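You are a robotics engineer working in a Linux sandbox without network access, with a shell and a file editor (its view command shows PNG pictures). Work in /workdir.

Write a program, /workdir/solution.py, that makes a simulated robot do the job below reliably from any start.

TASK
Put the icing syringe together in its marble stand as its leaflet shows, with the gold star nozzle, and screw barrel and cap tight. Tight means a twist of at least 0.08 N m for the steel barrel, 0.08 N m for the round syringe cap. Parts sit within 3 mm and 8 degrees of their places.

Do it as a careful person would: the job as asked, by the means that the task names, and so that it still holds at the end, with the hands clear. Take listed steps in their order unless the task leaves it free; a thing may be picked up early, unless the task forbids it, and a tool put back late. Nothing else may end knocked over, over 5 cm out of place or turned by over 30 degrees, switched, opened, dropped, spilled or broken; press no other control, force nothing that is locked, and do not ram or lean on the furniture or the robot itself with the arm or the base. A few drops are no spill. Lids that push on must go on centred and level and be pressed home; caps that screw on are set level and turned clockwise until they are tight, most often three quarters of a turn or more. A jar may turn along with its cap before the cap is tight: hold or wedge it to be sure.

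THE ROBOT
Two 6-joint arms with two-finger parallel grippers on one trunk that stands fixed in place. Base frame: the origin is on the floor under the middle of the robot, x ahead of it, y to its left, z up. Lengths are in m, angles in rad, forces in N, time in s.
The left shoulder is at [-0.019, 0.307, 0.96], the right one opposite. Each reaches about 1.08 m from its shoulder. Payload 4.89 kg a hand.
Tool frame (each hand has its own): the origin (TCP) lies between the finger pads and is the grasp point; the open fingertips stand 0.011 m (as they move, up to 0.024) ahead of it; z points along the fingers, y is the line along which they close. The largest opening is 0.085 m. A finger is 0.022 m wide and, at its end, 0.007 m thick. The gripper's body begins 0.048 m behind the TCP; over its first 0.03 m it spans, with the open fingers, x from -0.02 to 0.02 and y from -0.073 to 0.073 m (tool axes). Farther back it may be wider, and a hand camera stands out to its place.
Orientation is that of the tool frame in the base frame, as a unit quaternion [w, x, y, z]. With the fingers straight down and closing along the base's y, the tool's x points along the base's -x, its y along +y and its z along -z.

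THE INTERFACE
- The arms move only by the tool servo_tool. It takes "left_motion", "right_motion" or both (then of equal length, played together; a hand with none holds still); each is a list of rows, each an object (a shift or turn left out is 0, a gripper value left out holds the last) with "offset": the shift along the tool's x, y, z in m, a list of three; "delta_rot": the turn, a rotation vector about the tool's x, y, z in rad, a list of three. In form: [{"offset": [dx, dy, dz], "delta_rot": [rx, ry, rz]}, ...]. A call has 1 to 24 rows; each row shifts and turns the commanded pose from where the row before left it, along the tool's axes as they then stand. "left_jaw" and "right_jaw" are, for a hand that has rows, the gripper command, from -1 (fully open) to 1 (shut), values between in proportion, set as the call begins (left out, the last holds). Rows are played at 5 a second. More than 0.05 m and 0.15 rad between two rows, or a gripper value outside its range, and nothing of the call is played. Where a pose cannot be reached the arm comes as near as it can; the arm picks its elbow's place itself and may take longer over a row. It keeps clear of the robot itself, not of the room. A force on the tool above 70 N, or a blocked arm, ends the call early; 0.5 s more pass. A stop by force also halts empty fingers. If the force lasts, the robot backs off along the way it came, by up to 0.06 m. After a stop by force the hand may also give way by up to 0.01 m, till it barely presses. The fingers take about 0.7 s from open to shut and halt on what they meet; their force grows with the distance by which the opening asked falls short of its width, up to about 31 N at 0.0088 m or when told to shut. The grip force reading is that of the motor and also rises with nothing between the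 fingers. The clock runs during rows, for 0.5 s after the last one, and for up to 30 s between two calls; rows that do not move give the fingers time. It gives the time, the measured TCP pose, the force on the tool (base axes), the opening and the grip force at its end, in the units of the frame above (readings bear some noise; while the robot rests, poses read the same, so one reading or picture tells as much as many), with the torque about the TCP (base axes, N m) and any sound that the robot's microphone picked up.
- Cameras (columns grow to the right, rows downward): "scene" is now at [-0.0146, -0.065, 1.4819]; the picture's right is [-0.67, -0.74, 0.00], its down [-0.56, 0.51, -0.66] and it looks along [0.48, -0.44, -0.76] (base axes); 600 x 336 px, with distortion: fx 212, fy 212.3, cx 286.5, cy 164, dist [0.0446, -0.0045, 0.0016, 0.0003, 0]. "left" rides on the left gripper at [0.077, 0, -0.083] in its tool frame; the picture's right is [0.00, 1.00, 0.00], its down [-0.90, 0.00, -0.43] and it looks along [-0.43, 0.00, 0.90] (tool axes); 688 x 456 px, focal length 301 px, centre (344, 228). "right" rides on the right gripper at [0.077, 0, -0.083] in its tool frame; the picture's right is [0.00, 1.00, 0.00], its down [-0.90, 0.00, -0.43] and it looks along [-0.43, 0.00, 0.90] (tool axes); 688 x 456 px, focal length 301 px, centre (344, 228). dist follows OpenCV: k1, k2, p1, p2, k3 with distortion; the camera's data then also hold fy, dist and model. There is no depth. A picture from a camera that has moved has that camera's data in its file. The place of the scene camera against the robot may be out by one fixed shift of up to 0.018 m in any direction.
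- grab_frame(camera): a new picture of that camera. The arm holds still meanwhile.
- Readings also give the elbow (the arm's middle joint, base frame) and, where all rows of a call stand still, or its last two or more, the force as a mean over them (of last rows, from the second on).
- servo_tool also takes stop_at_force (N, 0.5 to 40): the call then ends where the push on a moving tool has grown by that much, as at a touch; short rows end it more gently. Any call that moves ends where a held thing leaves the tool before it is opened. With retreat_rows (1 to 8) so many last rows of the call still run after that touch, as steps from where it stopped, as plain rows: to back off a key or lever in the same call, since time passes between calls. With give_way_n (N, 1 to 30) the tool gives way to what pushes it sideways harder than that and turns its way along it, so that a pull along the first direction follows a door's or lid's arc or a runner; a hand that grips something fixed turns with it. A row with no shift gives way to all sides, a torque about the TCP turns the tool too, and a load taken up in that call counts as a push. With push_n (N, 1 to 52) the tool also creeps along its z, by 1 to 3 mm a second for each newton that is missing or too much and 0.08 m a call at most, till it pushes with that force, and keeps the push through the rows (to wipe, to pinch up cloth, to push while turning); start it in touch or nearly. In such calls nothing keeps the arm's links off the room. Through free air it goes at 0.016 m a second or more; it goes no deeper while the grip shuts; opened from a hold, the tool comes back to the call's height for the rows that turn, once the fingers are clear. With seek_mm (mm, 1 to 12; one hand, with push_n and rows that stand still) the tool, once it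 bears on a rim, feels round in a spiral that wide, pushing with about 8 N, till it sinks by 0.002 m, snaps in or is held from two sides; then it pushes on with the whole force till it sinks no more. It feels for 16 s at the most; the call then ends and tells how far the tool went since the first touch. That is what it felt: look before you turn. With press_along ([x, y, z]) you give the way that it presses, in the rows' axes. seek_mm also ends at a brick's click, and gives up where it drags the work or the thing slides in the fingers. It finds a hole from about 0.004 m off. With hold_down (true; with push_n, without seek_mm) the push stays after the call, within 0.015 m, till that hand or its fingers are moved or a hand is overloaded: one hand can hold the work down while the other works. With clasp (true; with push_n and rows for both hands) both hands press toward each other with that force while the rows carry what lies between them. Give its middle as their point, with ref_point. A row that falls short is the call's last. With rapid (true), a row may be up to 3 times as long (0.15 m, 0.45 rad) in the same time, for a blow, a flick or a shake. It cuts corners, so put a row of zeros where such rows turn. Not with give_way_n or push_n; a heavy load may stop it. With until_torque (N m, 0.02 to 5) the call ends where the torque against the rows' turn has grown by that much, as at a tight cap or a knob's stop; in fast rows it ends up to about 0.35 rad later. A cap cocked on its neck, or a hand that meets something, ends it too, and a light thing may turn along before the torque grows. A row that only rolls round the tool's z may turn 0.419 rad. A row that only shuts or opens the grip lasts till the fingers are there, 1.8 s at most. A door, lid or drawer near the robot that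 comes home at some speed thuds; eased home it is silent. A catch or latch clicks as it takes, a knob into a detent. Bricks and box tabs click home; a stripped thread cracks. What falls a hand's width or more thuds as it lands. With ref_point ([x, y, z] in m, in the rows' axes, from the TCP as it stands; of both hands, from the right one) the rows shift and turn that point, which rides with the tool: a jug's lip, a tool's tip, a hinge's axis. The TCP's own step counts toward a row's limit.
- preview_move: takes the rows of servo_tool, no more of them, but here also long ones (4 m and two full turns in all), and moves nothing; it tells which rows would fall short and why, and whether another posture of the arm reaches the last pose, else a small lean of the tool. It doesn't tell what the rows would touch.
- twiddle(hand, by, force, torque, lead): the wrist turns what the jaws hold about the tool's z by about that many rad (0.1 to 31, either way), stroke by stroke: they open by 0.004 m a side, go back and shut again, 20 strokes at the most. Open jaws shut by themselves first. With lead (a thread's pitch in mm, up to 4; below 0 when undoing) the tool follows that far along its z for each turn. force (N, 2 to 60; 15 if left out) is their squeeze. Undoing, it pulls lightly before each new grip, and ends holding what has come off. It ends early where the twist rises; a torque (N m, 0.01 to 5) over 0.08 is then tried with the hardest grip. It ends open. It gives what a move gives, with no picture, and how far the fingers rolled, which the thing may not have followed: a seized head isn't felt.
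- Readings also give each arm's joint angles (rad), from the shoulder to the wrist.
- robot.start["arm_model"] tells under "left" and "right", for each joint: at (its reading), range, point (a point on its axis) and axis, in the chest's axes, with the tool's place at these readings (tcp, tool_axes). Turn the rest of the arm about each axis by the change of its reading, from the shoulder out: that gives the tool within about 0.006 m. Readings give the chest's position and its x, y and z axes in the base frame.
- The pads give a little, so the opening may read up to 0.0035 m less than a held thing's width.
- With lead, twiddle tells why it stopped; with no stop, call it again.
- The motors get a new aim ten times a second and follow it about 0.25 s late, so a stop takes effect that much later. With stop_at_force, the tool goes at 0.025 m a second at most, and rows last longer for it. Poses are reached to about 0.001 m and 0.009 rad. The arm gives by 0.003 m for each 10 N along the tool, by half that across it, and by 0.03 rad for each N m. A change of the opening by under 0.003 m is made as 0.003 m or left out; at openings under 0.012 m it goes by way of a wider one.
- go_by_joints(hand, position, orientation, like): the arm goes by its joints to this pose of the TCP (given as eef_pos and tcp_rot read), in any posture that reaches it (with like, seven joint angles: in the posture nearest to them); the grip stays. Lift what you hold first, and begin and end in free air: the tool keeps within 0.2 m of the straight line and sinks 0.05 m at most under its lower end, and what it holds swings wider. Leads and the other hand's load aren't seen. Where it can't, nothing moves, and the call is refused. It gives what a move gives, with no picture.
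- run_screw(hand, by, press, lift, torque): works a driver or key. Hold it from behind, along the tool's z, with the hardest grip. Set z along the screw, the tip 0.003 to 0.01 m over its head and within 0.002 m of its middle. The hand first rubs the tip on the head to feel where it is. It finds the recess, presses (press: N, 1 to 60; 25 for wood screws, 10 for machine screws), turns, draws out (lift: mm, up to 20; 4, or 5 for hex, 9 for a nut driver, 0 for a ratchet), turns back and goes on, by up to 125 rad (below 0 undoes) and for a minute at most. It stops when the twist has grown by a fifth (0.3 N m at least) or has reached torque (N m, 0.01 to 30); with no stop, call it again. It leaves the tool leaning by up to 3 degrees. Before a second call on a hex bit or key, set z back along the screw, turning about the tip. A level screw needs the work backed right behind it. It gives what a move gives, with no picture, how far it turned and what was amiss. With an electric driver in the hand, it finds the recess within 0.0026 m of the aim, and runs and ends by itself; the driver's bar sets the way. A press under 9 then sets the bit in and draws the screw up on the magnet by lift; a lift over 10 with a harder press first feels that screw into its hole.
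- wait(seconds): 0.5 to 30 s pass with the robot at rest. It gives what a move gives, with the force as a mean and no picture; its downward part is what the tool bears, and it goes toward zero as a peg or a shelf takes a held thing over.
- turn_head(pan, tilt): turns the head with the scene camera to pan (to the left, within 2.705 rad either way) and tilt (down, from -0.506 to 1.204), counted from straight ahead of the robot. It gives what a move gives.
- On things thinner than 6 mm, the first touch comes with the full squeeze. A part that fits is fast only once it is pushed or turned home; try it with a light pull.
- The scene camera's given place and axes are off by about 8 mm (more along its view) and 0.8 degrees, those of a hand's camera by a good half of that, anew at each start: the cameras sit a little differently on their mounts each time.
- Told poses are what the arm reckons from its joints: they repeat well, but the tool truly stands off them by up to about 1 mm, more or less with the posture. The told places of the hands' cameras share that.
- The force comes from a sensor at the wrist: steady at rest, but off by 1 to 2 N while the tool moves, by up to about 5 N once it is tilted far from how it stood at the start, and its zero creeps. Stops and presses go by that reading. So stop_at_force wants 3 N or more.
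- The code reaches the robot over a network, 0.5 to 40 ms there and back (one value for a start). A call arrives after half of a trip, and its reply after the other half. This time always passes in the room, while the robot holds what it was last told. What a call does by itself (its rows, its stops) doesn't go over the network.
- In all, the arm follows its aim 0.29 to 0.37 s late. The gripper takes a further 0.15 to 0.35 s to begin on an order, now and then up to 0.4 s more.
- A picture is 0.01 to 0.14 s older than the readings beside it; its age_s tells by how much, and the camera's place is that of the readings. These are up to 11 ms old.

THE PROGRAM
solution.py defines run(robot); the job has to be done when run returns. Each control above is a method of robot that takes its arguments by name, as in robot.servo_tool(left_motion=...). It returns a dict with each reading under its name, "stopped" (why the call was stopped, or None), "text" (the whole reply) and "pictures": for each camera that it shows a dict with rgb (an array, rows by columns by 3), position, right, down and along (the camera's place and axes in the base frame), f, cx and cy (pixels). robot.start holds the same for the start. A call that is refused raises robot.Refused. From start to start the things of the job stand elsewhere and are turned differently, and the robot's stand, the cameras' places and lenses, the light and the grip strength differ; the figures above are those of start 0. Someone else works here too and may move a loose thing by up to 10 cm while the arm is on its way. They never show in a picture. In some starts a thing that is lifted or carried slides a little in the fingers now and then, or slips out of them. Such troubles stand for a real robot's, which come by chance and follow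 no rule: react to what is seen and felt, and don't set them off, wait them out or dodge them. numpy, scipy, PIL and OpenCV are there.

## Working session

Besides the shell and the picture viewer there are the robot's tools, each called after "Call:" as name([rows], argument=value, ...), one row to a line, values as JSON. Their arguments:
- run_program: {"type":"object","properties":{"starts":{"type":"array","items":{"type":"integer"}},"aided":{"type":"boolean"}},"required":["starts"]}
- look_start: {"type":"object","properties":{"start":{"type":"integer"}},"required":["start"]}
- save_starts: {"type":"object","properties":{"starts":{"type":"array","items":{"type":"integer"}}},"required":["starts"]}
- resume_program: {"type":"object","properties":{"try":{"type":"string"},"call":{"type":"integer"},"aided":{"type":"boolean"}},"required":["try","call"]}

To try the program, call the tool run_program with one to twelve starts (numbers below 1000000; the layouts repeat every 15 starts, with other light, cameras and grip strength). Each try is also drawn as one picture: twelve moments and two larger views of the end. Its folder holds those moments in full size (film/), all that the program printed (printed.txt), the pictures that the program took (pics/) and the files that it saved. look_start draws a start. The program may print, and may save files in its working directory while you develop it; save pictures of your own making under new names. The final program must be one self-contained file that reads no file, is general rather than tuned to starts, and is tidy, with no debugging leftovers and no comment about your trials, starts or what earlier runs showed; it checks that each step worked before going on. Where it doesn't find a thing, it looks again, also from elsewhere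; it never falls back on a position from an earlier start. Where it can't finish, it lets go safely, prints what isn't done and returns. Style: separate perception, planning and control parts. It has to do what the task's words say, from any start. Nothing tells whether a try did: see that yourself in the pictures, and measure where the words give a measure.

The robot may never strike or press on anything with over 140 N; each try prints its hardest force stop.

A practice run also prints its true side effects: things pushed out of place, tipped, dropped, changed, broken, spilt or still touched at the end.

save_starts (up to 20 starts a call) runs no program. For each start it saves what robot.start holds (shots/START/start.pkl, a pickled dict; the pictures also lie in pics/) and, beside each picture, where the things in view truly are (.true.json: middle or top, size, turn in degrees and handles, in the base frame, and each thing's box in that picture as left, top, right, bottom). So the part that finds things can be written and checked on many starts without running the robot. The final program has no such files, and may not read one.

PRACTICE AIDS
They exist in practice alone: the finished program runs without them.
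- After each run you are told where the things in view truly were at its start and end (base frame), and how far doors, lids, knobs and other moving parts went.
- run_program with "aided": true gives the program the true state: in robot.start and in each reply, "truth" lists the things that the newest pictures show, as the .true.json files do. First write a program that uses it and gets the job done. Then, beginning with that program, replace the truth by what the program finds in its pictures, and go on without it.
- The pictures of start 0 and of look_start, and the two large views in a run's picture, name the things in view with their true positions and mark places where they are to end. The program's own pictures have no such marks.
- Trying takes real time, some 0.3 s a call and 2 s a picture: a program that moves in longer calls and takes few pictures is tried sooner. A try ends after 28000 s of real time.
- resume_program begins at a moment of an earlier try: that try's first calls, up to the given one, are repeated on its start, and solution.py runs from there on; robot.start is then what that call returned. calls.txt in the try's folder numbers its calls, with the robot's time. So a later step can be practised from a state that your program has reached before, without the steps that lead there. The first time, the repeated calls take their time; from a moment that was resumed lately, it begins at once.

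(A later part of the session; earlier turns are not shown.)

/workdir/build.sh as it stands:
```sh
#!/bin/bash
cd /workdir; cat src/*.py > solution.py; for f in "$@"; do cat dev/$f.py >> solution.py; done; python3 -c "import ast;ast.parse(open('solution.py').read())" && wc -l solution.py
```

Call:
run_program(starts=[118,122,123,124,125,126,127,128], aided=true)

```text
start 118: the program ran to its end; ended at 445 s after 243 calls; force stops 0; side effects: none; picture: runs/035_start118/film.png
truly, at the start (base frame, m): marble syringe stand middle [0.863, -0.164, 0.765], turned 41.0 degrees; six-sided collar middle [0.518, -0.04, 0.754], turned 89.0 degrees; star nozzle middle [0.627, -0.041, 0.759], turned -17.0 degrees; plunger middle [0.725, -0.288, 0.809], turned 74.0 degrees; steel barrel middle [0.725, -0.125, 0.762], turned -167.0 degrees; round syringe cap middle [0.655, -0.219, 0.749], turned 152.0 degrees; plain nozzle middle [0.633, 0.124, 0.767], turned -45.0 degrees; nozzle block middle [0.612, 0.103, 0.758], turned -45.0 degrees; hulled strawberry middle [0.803, -0.357, 0.761], turned -45.0 degrees; hulled strawberry middle [0.842, -0.396, 0.761], turned 25.0 degrees; hulled strawberry middle [0.846, -0.315, 0.761], turned 165.0 degrees; strawberry plate middle [0.863, -0.374, 0.744], turned -45.0 degrees; hulled strawberry middle [0.88, -0.434, 0.761], turned 95.0 degrees; icing syringe leaflet middle [0.931, 0.107, 0.873], turned -31.0 degrees; hulled strawberry middle [0.884, -0.353, 0.761], turned -125.0 degrees
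truly, at the end (base frame, m): marble syringe stand middle [0.863, -0.164, 0.765], turned 41.0 degrees; six-sided collar middle [0.863, -0.164, 0.79], turned 38.0 degrees; star nozzle middle [0.863, -0.164, 0.771], turned -17.0 degrees; plunger middle [0.862, -0.164, 0.86], turned 76.0 degrees; steel barrel middle [0.863, -0.164, 0.833], turned -37.0 degrees; round syringe cap middle [0.863, -0.164, 0.881], turned -50.0 degrees; hulled strawberry middle [0.846, -0.315, 0.761], turned 165.0 degrees; small red velvet cake middle [0.994, -0.258, 0.787], turned -45.0 degrees; hulled strawberry middle [0.803, -0.357, 0.761], turned -45.0 degrees; hulled strawberry middle [0.884, -0.353, 0.761], turned -125.0 degrees; icing syringe leaflet middle [0.931, 0.107, 0.873], turned -31.0 degrees; hulled strawberry middle [0.842, -0.396, 0.761], turned 25.0 degrees; strawberry plate middle [0.863, -0.374, 0.744], turned -45.0 degrees; hulled strawberry middle [0.922, -0.391, 0.761], turned -55.0 degrees; hulled strawberry middle [0.88, -0.434, 0.761], turned 95.0 degrees; plain nozzle middle [0.633, 0.124, 0.767], turned -45.0 degrees
The syringe is assembled; barrel and cap are tight.
rss at start 101 peak 269

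start 122: the program ran to its end; ended at 568 s after 301 calls; force stops 0; side effects: none; picture: runs/035_start122/film.png
truly, at the start (base frame, m): marble syringe stand middle [0.676, 0.025, 0.765], turned 132.0 degrees; six-sided collar middle [0.535, 0.097, 0.754], turned 128.0 degrees; star nozzle middle [0.681, 0.261, 0.759], turned -81.0 degrees; plunger middle [0.866, 0.042, 0.809], turned -31.0 degrees; steel barrel middle [0.85, -0.078, 0.762], turned 37.0 degrees; round syringe cap middle [0.497, -0.016, 0.749], turned -143.0 degrees; plain nozzle middle [0.633, 0.194, 0.767], turned -45.0 degrees; hulled strawberry middle [0.803, -0.287, 0.761], turned -45.0 degrees; nozzle block middle [0.612, 0.173, 0.758], turned -45.0 degrees; hulled strawberry middle [0.846, -0.245, 0.761], turned 165.0 degrees; icing syringe leaflet middle [0.903, 0.25, 0.873], turned -48.0 degrees; hulled strawberry middle [0.841, -0.325, 0.761], turned 25.0 degrees; hulled strawberry middle [0.884, -0.283, 0.761], turned -125.0 degrees; strawberry plate middle [0.863, -0.304, 0.744], turned -45.0 degrees; hulled strawberry middle [0.88, -0.363, 0.761], turned 95.0 degrees; hulled strawberry middle [0.922, -0.321, 0.761], turned -55.0 degrees
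truly, at the end (base frame, m): marble syringe stand middle [0.676, 0.025, 0.765], turned 131.0 degrees; six-sided collar middle [0.676, 0.025, 0.79], turned 128.0 degrees; star nozzle middle [0.676, 0.025, 0.771], turned -115.0 degrees; plunger middle [0.675, 0.025, 0.86], turned -43.0 degrees; steel barrel middle [0.676, 0.025, 0.833], turned -40.0 degrees; round syringe cap middle [0.676, 0.025, 0.881], turned 29.0 degrees; plain nozzle middle [0.633, 0.194, 0.767], turned -45.0 degrees; nozzle block middle [0.612, 0.173, 0.758], turned -45.0 degrees; icing syringe leaflet middle [0.903, 0.25, 0.873], turned -48.0 degrees; hulled strawberry middle [0.846, -0.245, 0.761], turned 165.0 degrees; hulled strawberry middle [0.803, -0.287, 0.761], turned -45.0 degrees
Looking again: the collar slipped out of the fingers.
The syringe is assembled; barrel and cap are tight.
rss at start 101 peak 273

start 123: the program ran to its end; ended at 443 s after 240 calls; force stops 0; side effects: none; picture: runs/035_start123/film.png
truly, at the start (base frame, m): marble syringe stand middle [0.653, -0.517, 0.765], turned -94.0 degrees; six-sided collar middle [0.515, -0.518, 0.754], turned -11.0 degrees; star nozzle middle [0.515, -0.378, 0.759], turned 64.0 degrees; plunger middle [0.779, -0.626, 0.809], turned 44.0 degrees; steel barrel middle [0.78, -0.473, 0.762], turned -60.0 degrees; round syringe cap middle [0.505, -0.63, 0.749], turned 165.0 degrees
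truly, at the end (base frame, m): marble syringe stand middle [0.653, -0.517, 0.765], turned -95.0 degrees; six-sided collar middle [0.653, -0.517, 0.79], turned 23.0 degrees; star nozzle middle [0.654, -0.517, 0.771], turned 49.0 degrees; plunger middle [0.653, -0.517, 0.86], turned 44.0 degrees; steel barrel middle [0.653, -0.517, 0.833], turned 9.0 degrees; round syringe cap middle [0.653, -0.517, 0.881], turned -38.0 degrees; plain nozzle middle [0.735, -0.36, 0.767], turned -90.0 degrees; nozzle block middle [0.705, -0.36, 0.758], turned -90.0 degrees; icing syringe leaflet middle [0.946, -0.535, 0.873], turned -90.0 degrees; hulled strawberry middle [0.575, -0.821, 0.761], turned 120.0 degrees; hulled strawberry middle [0.515, -0.821, 0.761], turned -90.0 degrees
The syringe is assembled; barrel and cap are tight.
rss at start 101 peak 269

start 124: the program ran to its end; ended at 502 s after 277 calls; force stops 0; side effects: none; picture: runs/035_start124/film.png
truly, at the start (base frame, m): marble syringe stand middle [0.81, -0.008, 0.765], turned -36.0 degrees; six-sided collar middle [0.617, 0.063, 0.754], turned -87.0 degrees; star nozzle middle [0.774, 0.154, 0.759], turned -35.0 degrees; plunger middle [0.884, 0.07, 0.809], turned -75.0 degrees; steel barrel middle [0.547, -0.027, 0.762], turned 106.0 degrees; round syringe cap middle [0.877, -0.108, 0.749], turned 112.0 degrees; plain nozzle middle [0.704, 0.194, 0.767], turned -45.0 degrees; nozzle block middle [0.682, 0.173, 0.758], turned -45.0 degrees; icing syringe leaflet middle [0.97, 0.205, 0.873], turned -43.0 degrees
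truly, at the end (base frame, m): marble syringe stand middle [0.81, -0.008, 0.765], turned -37.0 degrees; six-sided collar middle [0.81, -0.008, 0.79], turned -99.0 degrees; star nozzle middle [0.809, -0.008, 0.771], turned -44.0 degrees; plunger middle [0.809, -0.008, 0.86], turned -81.0 degrees; steel barrel middle [0.81, -0.008, 0.833], turned -25.0 degrees; round syringe cap middle [0.81, -0.008, 0.881], turned -70.0 degrees; plain nozzle middle [0.704, 0.194, 0.767], turned -45.0 degrees; icing syringe leaflet middle [0.97, 0.205, 0.873], turned -43.0 degrees; nozzle block middle [0.682, 0.173, 0.758], turned -45.0 degrees; hulled strawberry middle [0.916, -0.245, 0.761], turned 165.0 degrees; hulled strawberry middle [0.874, -0.287, 0.761], turned -45.0 degrees; small red velvet cake middle [1.064, -0.187, 0.787], turned -45.0 degrees; hulled strawberry middle [0.955, -0.283, 0.761], turned -125.0 degrees; hulled strawberry middle [0.912, -0.325, 0.761], turned 25.0 degrees
Looking again: the fingers touched something beside the collar.
The syringe is assembled; barrel and cap are tight.
rss at start 101 peak 271

start 125: the program ran to its end; ended at 479 s after 250 calls; force stops 0; side effects: none; picture: runs/035_start125/film.png
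truly, at the start (base frame, m): marble syringe stand middle [0.567, -0.481, 0.765], turned 175.0 degrees; six-sided collar middle [0.429, -0.379, 0.754], turned 151.0 degrees; star nozzle middle [0.534, -0.374, 0.759], turned -85.0 degrees; plunger middle [0.72, -0.669, 0.809], turned 23.0 degrees; steel barrel middle [0.423, -0.559, 0.762], turned -61.0 degrees; round syringe cap middle [0.52, -0.635, 0.749], turned 180.0 degrees; hulled strawberry middle [0.465, -0.821, 0.761], turned -90.0 degrees; hulled strawberry middle [0.465, -0.875, 0.761], turned -20.0 degrees; hulled strawberry middle [0.465, -0.929, 0.761], turned 50.0 degrees; hulled strawberry middle [0.525, -0.821, 0.761], turned 120.0 degrees; strawberry plate middle [0.495, -0.875, 0.744], turned -90.0 degrees; hulled strawberry middle [0.525, -0.875, 0.761], turned -170.0 degrees; plain nozzle middle [0.685, -0.36, 0.767], turned -90.0 degrees; hulled strawberry middle [0.525, -0.929, 0.761], turned -100.0 degrees; nozzle block middle [0.655, -0.36, 0.758], turned -90.0 degrees
truly, at the end (base frame, m): marble syringe stand middle [0.567, -0.481, 0.765], turned 175.0 degrees; six-sided collar middle [0.567, -0.481, 0.79], turned 172.0 degrees; star nozzle middle [0.567, -0.481, 0.771], turned -7.0 degrees; plunger middle [0.567, -0.482, 0.86], turned 24.0 degrees; steel barrel middle [0.567, -0.481, 0.833], turned -50.0 degrees; round syringe cap middle [0.567, -0.481, 0.881], turned -3.0 degrees; plain nozzle middle [0.685, -0.36, 0.767], turned -90.0 degrees; nozzle block middle [0.655, -0.36, 0.758], turned -90.0 degrees; icing syringe leaflet middle [0.894, -0.564, 0.873], turned -91.0 degrees; hulled strawberry middle [0.525, -0.821, 0.761], turned 120.0 degrees
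The syringe is assembled; barrel and cap are tight.
rss at start 102 peak 270

start 126: the program ran to its end; ended at 434 s after 238 calls; force stops 0; side effects: none; picture: runs/035_start126/film.png
truly, at the start (base frame, m): marble syringe stand middle [0.784, 0.032, 0.765], turned 148.0 degrees; six-sided collar middle [0.612, 0.021, 0.754], turned 41.0 degrees; star nozzle middle [0.737, 0.135, 0.759], turned 131.0 degrees; plunger middle [0.902, -0.177, 0.809], turned -169.0 degrees; steel barrel middle [0.668, -0.073, 0.762], turned -6.0 degrees; round syringe cap middle [0.503, 0.033, 0.749], turned 11.0 degrees; plain nozzle middle [0.668, 0.159, 0.767], turned -45.0 degrees; nozzle block middle [0.647, 0.138, 0.758], turned -45.0 degrees; hulled strawberry middle [0.839, -0.322, 0.761], turned -45.0 degrees
truly, at the end (base frame, m): marble syringe stand middle [0.784, 0.032, 0.765], turned 148.0 degrees; six-sided collar middle [0.784, 0.032, 0.79], turned 25.0 degrees; star nozzle middle [0.785, 0.032, 0.771], turned -175.0 degrees; plunger middle [0.784, 0.032, 0.86], turned -166.0 degrees; steel barrel middle [0.784, 0.032, 0.833], turned -4.0 degrees; round syringe cap middle [0.784, 0.032, 0.881], turned -174.0 degrees; plain nozzle middle [0.668, 0.159, 0.767], turned -45.0 degrees; nozzle block middle [0.647, 0.138, 0.758], turned -45.0 degrees; icing syringe leaflet middle [0.928, 0.178, 0.873], turned -41.0 degrees; hulled strawberry middle [0.881, -0.28, 0.761], turned 165.0 degrees
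The syringe is assembled; barrel and cap are tight.
rss at start 100 peak 269

start 127: the program ran to its end; ended at 437 s after 245 calls; force stops 0; side effects: none; picture: runs/035_start127/film.png
truly, at the start (base frame, m): marble syringe stand middle [0.846, -0.17, 0.765], turned 114.0 degrees; six-sided collar middle [0.618, -0.01, 0.754], turned -71.0 degrees; star nozzle middle [0.611, 0.107, 0.759], turned 128.0 degrees; plunger middle [0.871, -0.005, 0.809], turned -96.0 degrees; steel barrel middle [0.85, 0.133, 0.762], turned 125.0 degrees; round syringe cap middle [0.742, -0.056, 0.749], turned 120.0 degrees; plain nozzle middle [0.739, 0.159, 0.767], turned -45.0 degrees; nozzle block middle [0.718, 0.138, 0.758], turned -45.0 degrees; hulled strawberry middle [0.909, -0.322, 0.761], turned -45.0 degrees; hulled strawberry middle [0.948, -0.36, 0.761], turned 25.0 degrees; hulled strawberry middle [0.952, -0.28, 0.761], turned 165.0 degrees
truly, at the end (base frame, m): marble syringe stand middle [0.846, -0.17, 0.765], turned 114.0 degrees; six-sided collar middle [0.846, -0.17, 0.79], turned -69.0 degrees; star nozzle middle [0.846, -0.171, 0.771], turned 127.0 degrees; plunger middle [0.846, -0.17, 0.86], turned -95.0 degrees; steel barrel middle [0.846, -0.17, 0.833], turned 108.0 degrees; round syringe cap middle [0.846, -0.17, 0.881], turned -67.0 degrees; hulled strawberry middle [0.952, -0.28, 0.761], turned 165.0 degrees; hulled strawberry middle [0.909, -0.322, 0.761], turned -45.0 degrees; hulled strawberry middle [0.99, -0.318, 0.761], turned -125.0 degrees; hulled strawberry middle [0.948, -0.36, 0.761], turned 25.0 degrees; small red velvet cake middle [1.1, -0.222, 0.787], turned -45.0 degrees; strawberry plate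 middle [0.969, -0.339, 0.744], turned -45.0 degrees; hulled strawberry middle [1.028, -0.356, 0.761], turned -55.0 degrees; hulled strawberry middle [0.986, -0.398, 0.761], turned 95.0 degrees; plain nozzle middle [0.739, 0.159, 0.767], turned -45.0 degrees; nozzle block middle [0.718, 0.138, 0.758], turned -45.0 degrees
The syringe is assembled; barrel and cap are tight.
rss at start 101 peak 266

start 128: the program ran to its end; ended at 509 s after 251 calls; force stops 0; side effects: none; picture: runs/035_start128/film.png
truly, at the start (base frame, m): marble syringe stand middle [0.755, -0.04, 0.765], turned 133.0 degrees; six-sided collar middle [0.631, -0.017, 0.754], turned -138.0 degrees; star nozzle middle [0.863, -0.164, 0.759], turned 135.0 degrees; plunger middle [0.854, 0.122, 0.809], turned -117.0 degrees; steel barrel middle [0.71, -0.177, 0.762], turned 110.0 degrees; round syringe cap middle [0.91, -0.086, 0.749], turned 81.0 degrees; plain nozzle middle [0.704, 0.124, 0.767], turned -45.0 degrees; nozzle block middle [0.682, 0.103, 0.758], turned -45.0 degrees; hulled strawberry middle [0.874, -0.357, 0.761], turned -45.0 degrees; hulled strawberry middle [0.912, -0.396, 0.761], turned 25.0 degrees; hulled strawberry middle [0.917, -0.315, 0.761], turned 165.0 degrees; strawberry plate middle [0.934, -0.374, 0.744], turned -45.0 degrees; hulled strawberry middle [0.951, -0.434, 0.761], turned 95.0 degrees; hulled strawberry middle [0.955, -0.353, 0.761], turned -125.0 degrees; hulled strawberry middle [0.993, -0.391, 0.761], turned -55.0 degrees; icing syringe leaflet middle [0.996, 0.183, 0.873], turned -43.0 degrees
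truly, at the end (base frame, m): marble syringe stand middle [0.755, -0.04, 0.765], turned 133.0 degrees; six-sided collar middle [0.755, -0.04, 0.79], turned -170.0 degrees; star nozzle middle [0.755, -0.04, 0.771], turned 129.0 degrees; plunger middle [0.755, -0.04, 0.86], turned -102.0 degrees; steel barrel middle [0.755, -0.04, 0.833], turned 115.0 degrees; round syringe cap middle [0.755, -0.04, 0.881], turned -162.0 degrees; plain nozzle middle [0.704, 0.124, 0.767], turned -45.0 degrees; nozzle block middle [0.682, 0.103, 0.758], turned -45.0 degrees; icing syringe leaflet middle [0.996, 0.183, 0.873], turned -43.0 degrees; hulled strawberry middle [0.917, -0.315, 0.761], turned 165.0 degrees; hulled strawberry middle [0.874, -0.357, 0.761], turned -45.0 degrees
The syringe is assembled; barrel and cap are tight.
rss at start 100 peak 269
```

```bash
cd /workdir; cp solution.py old/solution_035_record.py; cat dev/relog.py; cat dev/lg.sh; python3 dev/relog.py 035_start124 2>&1 | tail -5; head -60 runs/035_start124/log.txt | cut -c1-200
```

```text
# replays a recorded run under the debug wrapper; writes log.txt and views.pkl into its folder
exec(open('/workdir/dev/replay.py').read().split("if __name__")[0])
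exec(open('/workdir/dev/debug.py').read())
R=Fake(sys.argv[1]); os.chdir(os.path.dirname(R.f.name))
try: _run(_R(R))
except End as e: print('END',e)
open('log.txt','w').write('\n'.join(_LOG)+'\n'); _pk.dump(dict(views=_VIEWS,start=dict(R.start)),open('views.pkl','wb'))
#!/bin/bash
# brief log of runs matching $1
for d in /workdir/runs/$1*/; do echo "== $d"; grep -E "${2:-MISHAP|SCREWED|END|no way|barrel dir|lower False}" $d/log.txt | sed "s/{'stand.*//" | cut -c1-${3:-170}; done
Looking again: the fingers touched something beside the collar.
The syringe is assembled; barrel and cap are tight.
   5.8 centre [739.5, -50.9] right
  28.6 identify 8 | lar 0.86 t0 [0.2, -1.0, 0.0] T0 | zle 0.57 t0 [-0.4, -0.9, 0.5] T0 | rel 0.77 t89 [0.9, -0.2, -0.1] T90 | ger 0.77 t0 [-0.7, -1.2, 0.0] T0 | cap 0.93 t0 [-0.4, -0.4, 0.5] T0
  48.1 survey cam [-0.7, 2.6, -5.9, -0.3, 4.4, -4.9] stand [-0.6, -1.1, -0.0] cpu 16.39
  52.9 TRANSFER collar right g0 final [33.5, -0.0, 0.0] [24.0, 0.0, 0.0]
  52.9 track collar pick col 0.91 [-0.0, -0.6, -0.0] at [617.0, 62.4]
  57.1   servo 18 stop_ stop tcp [617.4, 63.5, 784.7] F [0.3, 0.3, 0.7] tw 0.010 q6 -0.04 g 67.2 
  57.1 MISHAP in pick collar the fingers touched something beside the collar TRUE [0.618, 0.01, 0.754] 0
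  61.7   servo 13 stop_  tcp [617.3, 63.8, 834.5] F [0.1, -0.2, -0.6] tw 0.000 q6 -0.04 g 79.2 
  87.5 assembly survey  | and 0.87 [-0.6, -0.6, -0.0]
  87.5 inseat collar 8 0.00 off [-1.0, 2.1, 1.5] tilt 0.00 err [190.4, -16.6, 37.5] 0
  87.5 identify 8 | lar 0.89 t0 [-0.3, -0.0, -0.0] T0 | zle 0.54 t0 [0.4, 0.4, 0.5] T0 | rel 0.75 t89 [0.6, -0.3, -0.1] T90 | ger 0.80 t0 [-0.2, -0.4, 0.0] T0 | cap 0.92 t0 [-0.2, -0.5, 0.5] T0
  87.5 survey cam [-0.7, 2.6, -5.9, -0.3, 4.4, -4.9] stand [-0.6, -0.6, -0.0] cpu 33.94
 106.7 TRANSFER collar right g0 final [27.0, -0.0, 0.0] [24.0, 0.0, 0.0]
 106.7 track collar pick col 0.92 [-0.2, -0.4, -0.0] at [617.8, 9.6]
 110.9   servo 18 stop_  tcp [618.2, 9.8, 774.5] F [-0.2, 0.3, -0.1] tw 0.020 q6 -0.01 g 68.3 
 110.9 track collar pick col 0.72 [-0.1, -0.4, -0.0] at [617.9, 9.6]
 113.2 grip collar g 52.0 F [0.2, 0.1, 0.1] tw 0.010
 113.2 inhand collar 0.78 d [-1.0, 0.2, 1.7] rot [-0.0, -0.0, -0.0] true [-0.8, 1.1, 0.0]
 117.5 inhand collar 0.75 d [0.3, -0.5, -0.2] rot [-0.0, -0.0, -0.0] true [0.6, 0.3, -1.6]
 117.5 assembly transfer col | and 0.92 [-0.6, -1.3, -0.0]
 120.8   servo 7 stop_  tcp [810.2, -8.8, 812.5] F [0.0, 0.1, -0.3] tw -0.010 q6 -0.07 g 52.0 
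 120.8 lower True foot-target [0.5, 0.7, 1.8] F [0.0, 0.1, -0.3]
 136.6 assembly inspect coll | and 0.88 [-0.6, -1.2, -0.0]
 136.6 inseat collar 2 0.80 off [-0.2, 0.6, -0.4] tilt 0.00 err [-0.9, -0.6, -0.4] 0
 144.0 TRANSFER star nozzle right g0 final [3.9, -0.0, 15.0] [-6.4, 0.0, 15.0]
 144.0 track star nozzle pick sta 0.70 [-0.6, -0.8, 0.5] at [773.4, 153.2]
 149.2   servo 18 stop_  tcp [771.2, 152.5, 784.7] F [-0.5, 0.6, 0.3] tw 0.006 q6 0.46 g 46.1 
 149.2 track star nozzle pick sta 0.82 [-0.4, -0.7, 0.5] at [773.6, 153.3]
 150.9 grip star nozzle g 29.6 F [-0.4, 0.6, 0.3] tw 0.005
 150.9 inhand star nozzle 0.84 d [-1.4, 0.4, 2.3] rot [-0.0, 0.0, 0.0] true [-0.6, 1.1, -0.4]
 155.5 inhand star nozzle 0.85 d [-0.4, -0.1, 0.8] rot [0.0, -0.0, -0.0] true [1.2, 0.3, -2.2]
 155.5 assembly transfer sta | and 0.91 [-0.7, -1.1, -0.0] | lar 0.86 [-0.9, -0.6, -0.0]
 159.0   servo 8 stop_  tcp [806.3, -8.8, 832.5] F [-0.4, 0.7, 0.0] tw 0.027 q6 0.48 g 29.6 
 159.0 lower True foot-target [0.2, -0.3, 35.6] F [-0.4, 0.7, 0.0]
 174.5 assembly inspect star | and 0.89 [-0.7, -1.2, -0.0] | lar 0.69 [-0.9, -0.6, -0.0]
 174.5 inseat star nozzle 2 0.62 off [-0.5, -0.3, -0.2] tilt 0.00 err [-0.3, -0.9, 0.3] 0
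 178.7 track barrel read_bar 0.73 [0.3, -0.9, -0.1] at [547.3, -27.9]
 178.7 gleam end 1 0.01
 187.4 track barrel read_bar 0.73 [0.2, -1.0, -0.1] at [547.2, -28.0]
 187.4 gleam end 0 0.46
 187.4 barrel dir 1.00
 197.7 TRANSFER barrel right g0 final [106.3, 0.0, -30.0] [-21.2, 0.0, 60.0]
 197.7 track barrel pick bar 0.82 [0.6, -0.2, -0.1] at [547.6, -27.2]
 202.0   servo 18 stop_  tcp [545.0, -20.0, 768.5] F [-1.0, 1.5, 0.0] tw 0.007 q6 -1.15 g 60.0 
 202.0 track barrel pick bar 0.84 [0.5, -0.7, -0.1] at [547.5, -27.7]
 204.1 grip barrel g 43.5 F [-0.9, 0.4, -0.2] tw 0.015
 204.1 inhand barrel 0.91 d [0.2, -0.3, -0.2] rot [0.0, -0.0, -0.1] true [-0.4, -1.0, -0.4]
 213.3 inhand barrel 0.85 d [0.8, 0.5, -0.3] rot [-0.0, 0.0, 0.0] true [0.1, 1.4, -0.4]
 213.3 assembly transfer bar | and 0.84 [-0.9, -1.1, -0.0] | lar 0.66 [-1.1, -0.5, -0.0] | zle 0.30 [-0.6, -0.8, 0.5]
 217.6   servo 12 stop_ stop tcp [802.3, -6.4, 845.5] F [-3.1, 1.8, 2.3] tw 0.009 q6 0.59 g 43.5 
 217.6 lower True foot-target [-0.3, -0.5, -0.2] F [-3.1, 1.8, 2.3]
 230.1 assembly inspect barr | and 0.95 [-0.8, -0.8, -0.0] | lar 0.83 [-0.0, -0.2, -0.0] | zle None [-0.5, -0.6, 0.5]
 230.1 inseat barrel 2 0.77 off [0.1, -0.3, -0.7] tilt 0.00 err [0.1, -0.6, -0.2] 0
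 244.2 track barrel screw ba 0.76 [-0.4, -0.7, -0.2] at [808.6, -8.7]
 248.5   servo 18 stop_  tcp [809.1, -8.3, 877.6] F [0.3, -0.2, 0.5] tw -0.010 q6 -2.80 g 60.9 
 250.5 grip barrel g 44.0 F [0.4, 0.2, 0.3] tw 0.000
 253.7   servo 13 push_+until  tcp [809.4, -8.7, 877.5] F [-1.0, -0.5, 5.0] tw 0.000 q6 -2.30 g 44.0 
 259.1   servo 24 until  tcp [808.9, -9.1, 876.6] F [-1.5, -1.6, 5.1] tw 0.001 q6 -0.86 g 44.0 
 264.5   servo 24 until  tcp [809.1, -8.7, 876.0] F [-0.8, -0.7, 3.8] tw 0.011 q6 0.58 g 44.0 
 269.9   servo 24 until  tcp [809.5, -8.5, 875.2] F [0.4, -0.2, 2.3] tw 0.020 q6 2.03 g 44.0 
```

```bash
cd /workdir && ./build.sh && cp solution.py old/solution_036.py && grep -n -i -E "truth|open\(|pickle|debug|todo|start [0-9]|trial" solution.py; awk 'length>120' solution.py | wc -l; rm -f runs/03[45]_*/replies.pkl.tmp; cat src/15_shapes.py | sed -n 1,200p
```

```text
2015 solution.py
0


PAD_BOXES, FINGER_BOXES = (0, 1, 4, 5), (0, 1, 2, 4, 5, 6)


def gripper_boxes(gap):
    """The hand as boxes in the tool frame, each given by its lowest and highest corner."""
    tip, half = tip_reach(gap), gap / 2
    finger = np.array([[[-0.011, half, tip - 0.038], [0.011, half + 0.007, tip]],
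                       [[-0.011, half, tip - 0.038], [0.011, half + 0.014, tip - 0.007]],
                       [[-0.014, half, -0.05], [0.014, half + 0.022, tip - 0.030]],
                       [[-0.02, min(half, 0.02), -0.09], [0.02, half + 0.033, tip - 0.050]]])
    body = [[[-0.02, -0.04, -0.105], [0.02, 0.04, -0.048]],
            [[-0.04, -0.04, -0.14], [0.04, 0.04, -0.085]],
            [[-0.058, -0.02, -0.125], [-0.03, 0.02, -0.085]],
            [[0.04, -0.018, -0.12], [0.102, 0.018, -0.083]]]
    return np.concatenate([finger, np.sort(finger * [1, -1, 1], axis=1), body])


def box_faces(boxes):
    """The six sides of each box, as quadrilaterals that face outward."""
    picks = np.array(list(itertools.product((0, 1), repeat=3)))
    corners = boxes[:, picks, [0, 1, 2]]
    sides = [[0, 1, 3, 2], [4, 6, 7, 5], [0, 4, 5, 1], [2, 3, 7, 6], [0, 2, 6, 4], [1, 5, 7, 3]]
    return corners[:, sides].reshape(-1, 4, 3)


def face_normals(faces):
    return unit(np.cross(faces[:, 2] - faces[:, 0], faces[:, 3] - faces[:, 1]))


TABLE, PINK, GOLD, GREY = range(4)
SPOKES = np.radians(np.arange(0, 360, 10))
ROUND = np.ones(len(SPOKES))
HEXAGON = 1 / np.cos(SPOKES % (np.pi / 3) - np.pi / 6)
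SLAB = 1 / np.maximum(np.abs(np.cos(SPOKES)) / 1.2, np.abs(np.sin(SPOKES)))


@dataclass(frozen=True)
class Grip:
    """The pads close on a point of a part's axis, at this height, where the part has this width.

    The fingertips reach past that point by depth; it lies aside of the pads' middle line.
    For taking and leaving, the fingers open by spare more than the width. They close across the
    axis, turned about it by spin from the part's flats, or else along it (endwise).
    """
    height: float
    width: float
    depth: float
    aside: float = 0.0
    spare: float = 0.016
    spin: float = 0.0
    endwise: bool = False

    @property
    def opening(self):
        return self.width + self.spare


def corner_grips(height, width, depth, aside):
    """Grips with either corner of the pads, for a leaning hand close over the table."""
    return [Grip(height, width, depth, way * aside, 0.01) for way in (1, -1)]


@dataclass(eq=False)
class Part:
    """A part as a mesh round its z axis, with its foot at the origin as it sits in the syringe.

    profile: a closed loop of (half width, height, outline, material of the next band), in mm.
    rests: its tilt, in degrees, for each way in which it can lie on a flat top.
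    topples: for tilts at which it may be let go, the rest into which it then settles.
    grips: the ways to hold it, the best one first.
    seat: height of its foot over the table once it has been set in place.
    fall: how far it may be left to slide into its seat.
    thread: how far it sinks from there as it is screwed tight, held by turning_grip.
    """
    name: str
    profile: list
    rests: list
    topples: dict = field(default_factory=dict)
    grips: list = field(default_factory=list)
    seat: float = 0.0
    fall: float = 0.0
    thread: float = 0.0
    turning_grip: Grip = None
    spin_period: float = 0.0

    def __post_init__(self):
        rings, materials = [], []
        for (r, z, outline, material), (r2, z2, outline2, _) in zip(
                self.profile, self.profile[1:] + self.profile[:1]):
            for share in np.arange(0, 1, 1 / max(np.ceil(abs(z2 - z) / 12), 1)):
                radii = (1 - share) * r * outline + share * r2 * outline2
                rings.append(radii[:, None] * heading(SPOKES) + (z + share * (z2 - z)) * UP)
                materials.append(material)
        mesh = np.array(rings) / 1000
        beside, above = np.roll(mesh, -1, 1), np.roll(mesh, -1, 0)
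        self.faces = np.stack([mesh, beside, np.roll(beside, -1, 0), above], 2).reshape(-1, 4, 3)
        self.materials = np.repeat(materials, len(SPOKES))
        self.normals, self.centres = face_normals(self.faces), self.faces.mean(1)
        self.areas = np.linalg.norm(np.cross(self.faces[:, 2] - self.faces[:, 0],
                                             self.faces[:, 3] - self.faces[:, 1]), axis=1) / 2
        self.edges = np.concatenate([self.faces[:, [0, 1]], self.faces[:, [0, 3]]])
        index = np.arange(len(self.faces)).reshape(-1, len(SPOKES))
        self.sides = np.stack([np.tile(index.ravel(), 2),
                               np.append(np.roll(index, 1, 0), np.roll(index, 1, 1))], 1)
        self.creases = np.prod(self.normals[self.sides], 1).sum(1) < 0.8
        self.breadths = np.linalg.norm(self.faces[:, 3] - self.faces[:, 0], axis=1)[self.sides].max(1)
        self.hull = ConvexHull(mesh.reshape(-1, 3)).equations
        self.length = mesh[..., 2].max()
        self.radius = np.hypot(mesh[..., 0], mesh[..., 1]).max()

    def resting(self, tilt, middle, yaw=0.0, support=TABLE_Z):
        """Its frame when it touches the support at this tilt, with its middle over the given point."""
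        rotation = yawed(yaw) @ turn([np.radians(tilt), 0, 0])
        position = np.asarray(middle[:2]) - rotation[:2, 2] * self.length / 2
        return frame([*position, support - np.min(self.faces @ rotation[2])], rotation)

    def middle(self, pose):
        return pose[..., :3, 3] + pose[..., :3, 2] * self.length / 2


STAND = Part("stand",
             [(16, 0, ROUND, GREY), (50, 0, SLAB, GREY), (50, 50, SLAB, GREY),
              (29.25, 50, HEXAGON, GREY), (26.75, 47.5, HEXAGON, GREY),
              (26.75, 36, HEXAGON, GREY), (16, 36, ROUND, GREY)],
             rests=[0], spin_period=np.pi)
COLLAR = Part("collar",
              [(12.5, 0, ROUND, PINK), (26, 0, HEXAGON, PINK), (26, 28, HEXAGON, PINK),
               (23.3, 28, ROUND, PINK), (22.5, 26, ROUND, PINK), (22.5, 4, ROUND, PINK),
               (12.5, 4, ROUND, PINK)],
              rests=[0, 90, 180], topples={45: 0, 60: 0, 90: 90},
              grips=[Grip(0.02, 0.052, 0.006), Grip(0.014, 0.052, 0.008), Grip(0.008, 0.052, 0.006),
                     Grip(0.014, 0.052, 0.001, spare=0.008), Grip(0.014, 0.028, -0.006, spare=0.01, endwise=True),
                     Grip(0.014, 0.059, 0.006, spare=0.01, spin=np.pi / 6)],
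              seat=0.036, fall=0.007, spin_period=np.pi / 3)
NOZZLE = Part("star nozzle",
              [(0.5, 0, ROUND, GOLD), (5, 0, ROUND, GOLD), (10.7, 24, ROUND, GOLD),
               (14.3, 27.5, ROUND, GOLD), (14.8, 39, ROUND, GOLD), (13, 39, ROUND, GOLD)],
              rests=[0, 71, 180], topples={90: 71, 105: 71},
              grips=[Grip(0.033, 0.0295, 0.012), Grip(0.033, 0.0295, 0.006),
                     Grip(0.032, 0.0295, 0.004, spare=0.008), *corner_grips(0.032, 0.0295, 0.0035, 0.0075),
                     Grip(0.014, 0.019, 0.003, spare=0.012), Grip(0.005, 0.014, 0.004, spare=0.012)],
              seat=0.012, fall=0.036)
THREADED_END = [(19.4, 0), (20.3, 0)] + [(21.9 - 1.3 * (n % 2), 2.7 + 1.5 * n) for n in range(7)]
BARREL = Part("barrel",
              [(r, z, ROUND, GREY) for r, z in THREADED_END]
              + [(r, 105 - z, ROUND, GREY) for r, z in reversed(THREADED_END)],
              rests=[0, 90],
              grips=[Grip(0.055, 0.044, 0.013), Grip(0.068, 0.044, 0.013), Grip(0.088, 0.044, 0.018),
                     *(Grip(height, 0.044, 0.009, spare=0.008) for height in (0.055, 0.08, 0.025))],
              seat=0.045, thread=0.0047, turning_grip=Grip(0.088, 0.044, 0.018))
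PLUNGER = Part("plunger",
               [(0.5, 0, ROUND, GREY), (18.3, 0, ROUND, GREY), (18.5, 12, ROUND, GREY),
                (4.5, 16, ROUND, GREY), (4.5, 118, ROUND, PINK), (7.8, 118, ROUND, PINK),
                (7.8, 134, ROUND, PINK), (5.2, 138, ROUND, PINK), (0.5, 138, ROUND, PINK)],
               rests=[0, 95],
               grips=[Grip(0.128, 0.0155, 0.014), *(Grip(height, 0.009, 0.006) for height in (0.05, 0.075)),
                      Grip(0.127, 0.0155, 0.005, spare=0.01), Grip(0.008, 0.015, -0.007, spare=0.01, endwise=True)],
               seat=0.051)
CAP = Part("cap",
           [(22.7, 0, ROUND, PINK), (27, 0, ROUND, PINK), (27, 16, ROUND, PINK),
            (25.3, 19, ROUND, PINK), (9, 19, ROUND, PINK), (9.2, 15, ROUND, PINK),
            (22.7, 15, ROUND, PINK)],
           rests=[0, 90, 180], topples={45: 0, 60: 0},
           grips=[Grip(0.01, 0.053, 0.007), Grip(0.012, 0.053, 0.004), Grip(0.009, 0.053, 0.006, spare=0.008),
                  *corner_grips(0.008, 0.053, 0.005, 0.005), Grip(0.0095, 0.019, -0.006, spare=0.01, endwise=True)],
           seat=0.136, thread=0.0045, turning_grip=Grip(0.01, 0.053, 0.007))
ASSEMBLY = [COLLAR, NOZZLE, BARREL, PLUNGER, CAP]
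RECEIVER = {COLLAR: STAND, NOZZLE: COLLAR, BARREL: COLLAR, PLUNGER: BARREL, CAP: BARREL}
END_OVER_END = frame(BARREL.length * UP, turn([0, np.pi, 0]))


def barrel_mouth(pose, end):
    """The middle of the barrel's lower (0) or upper (1) mouth, and the direction out of it."""
    return pose[:3, 3] + end * BARREL.length * pose[:3, 2], (2 * end - 1) * pose[:3, 2]
```

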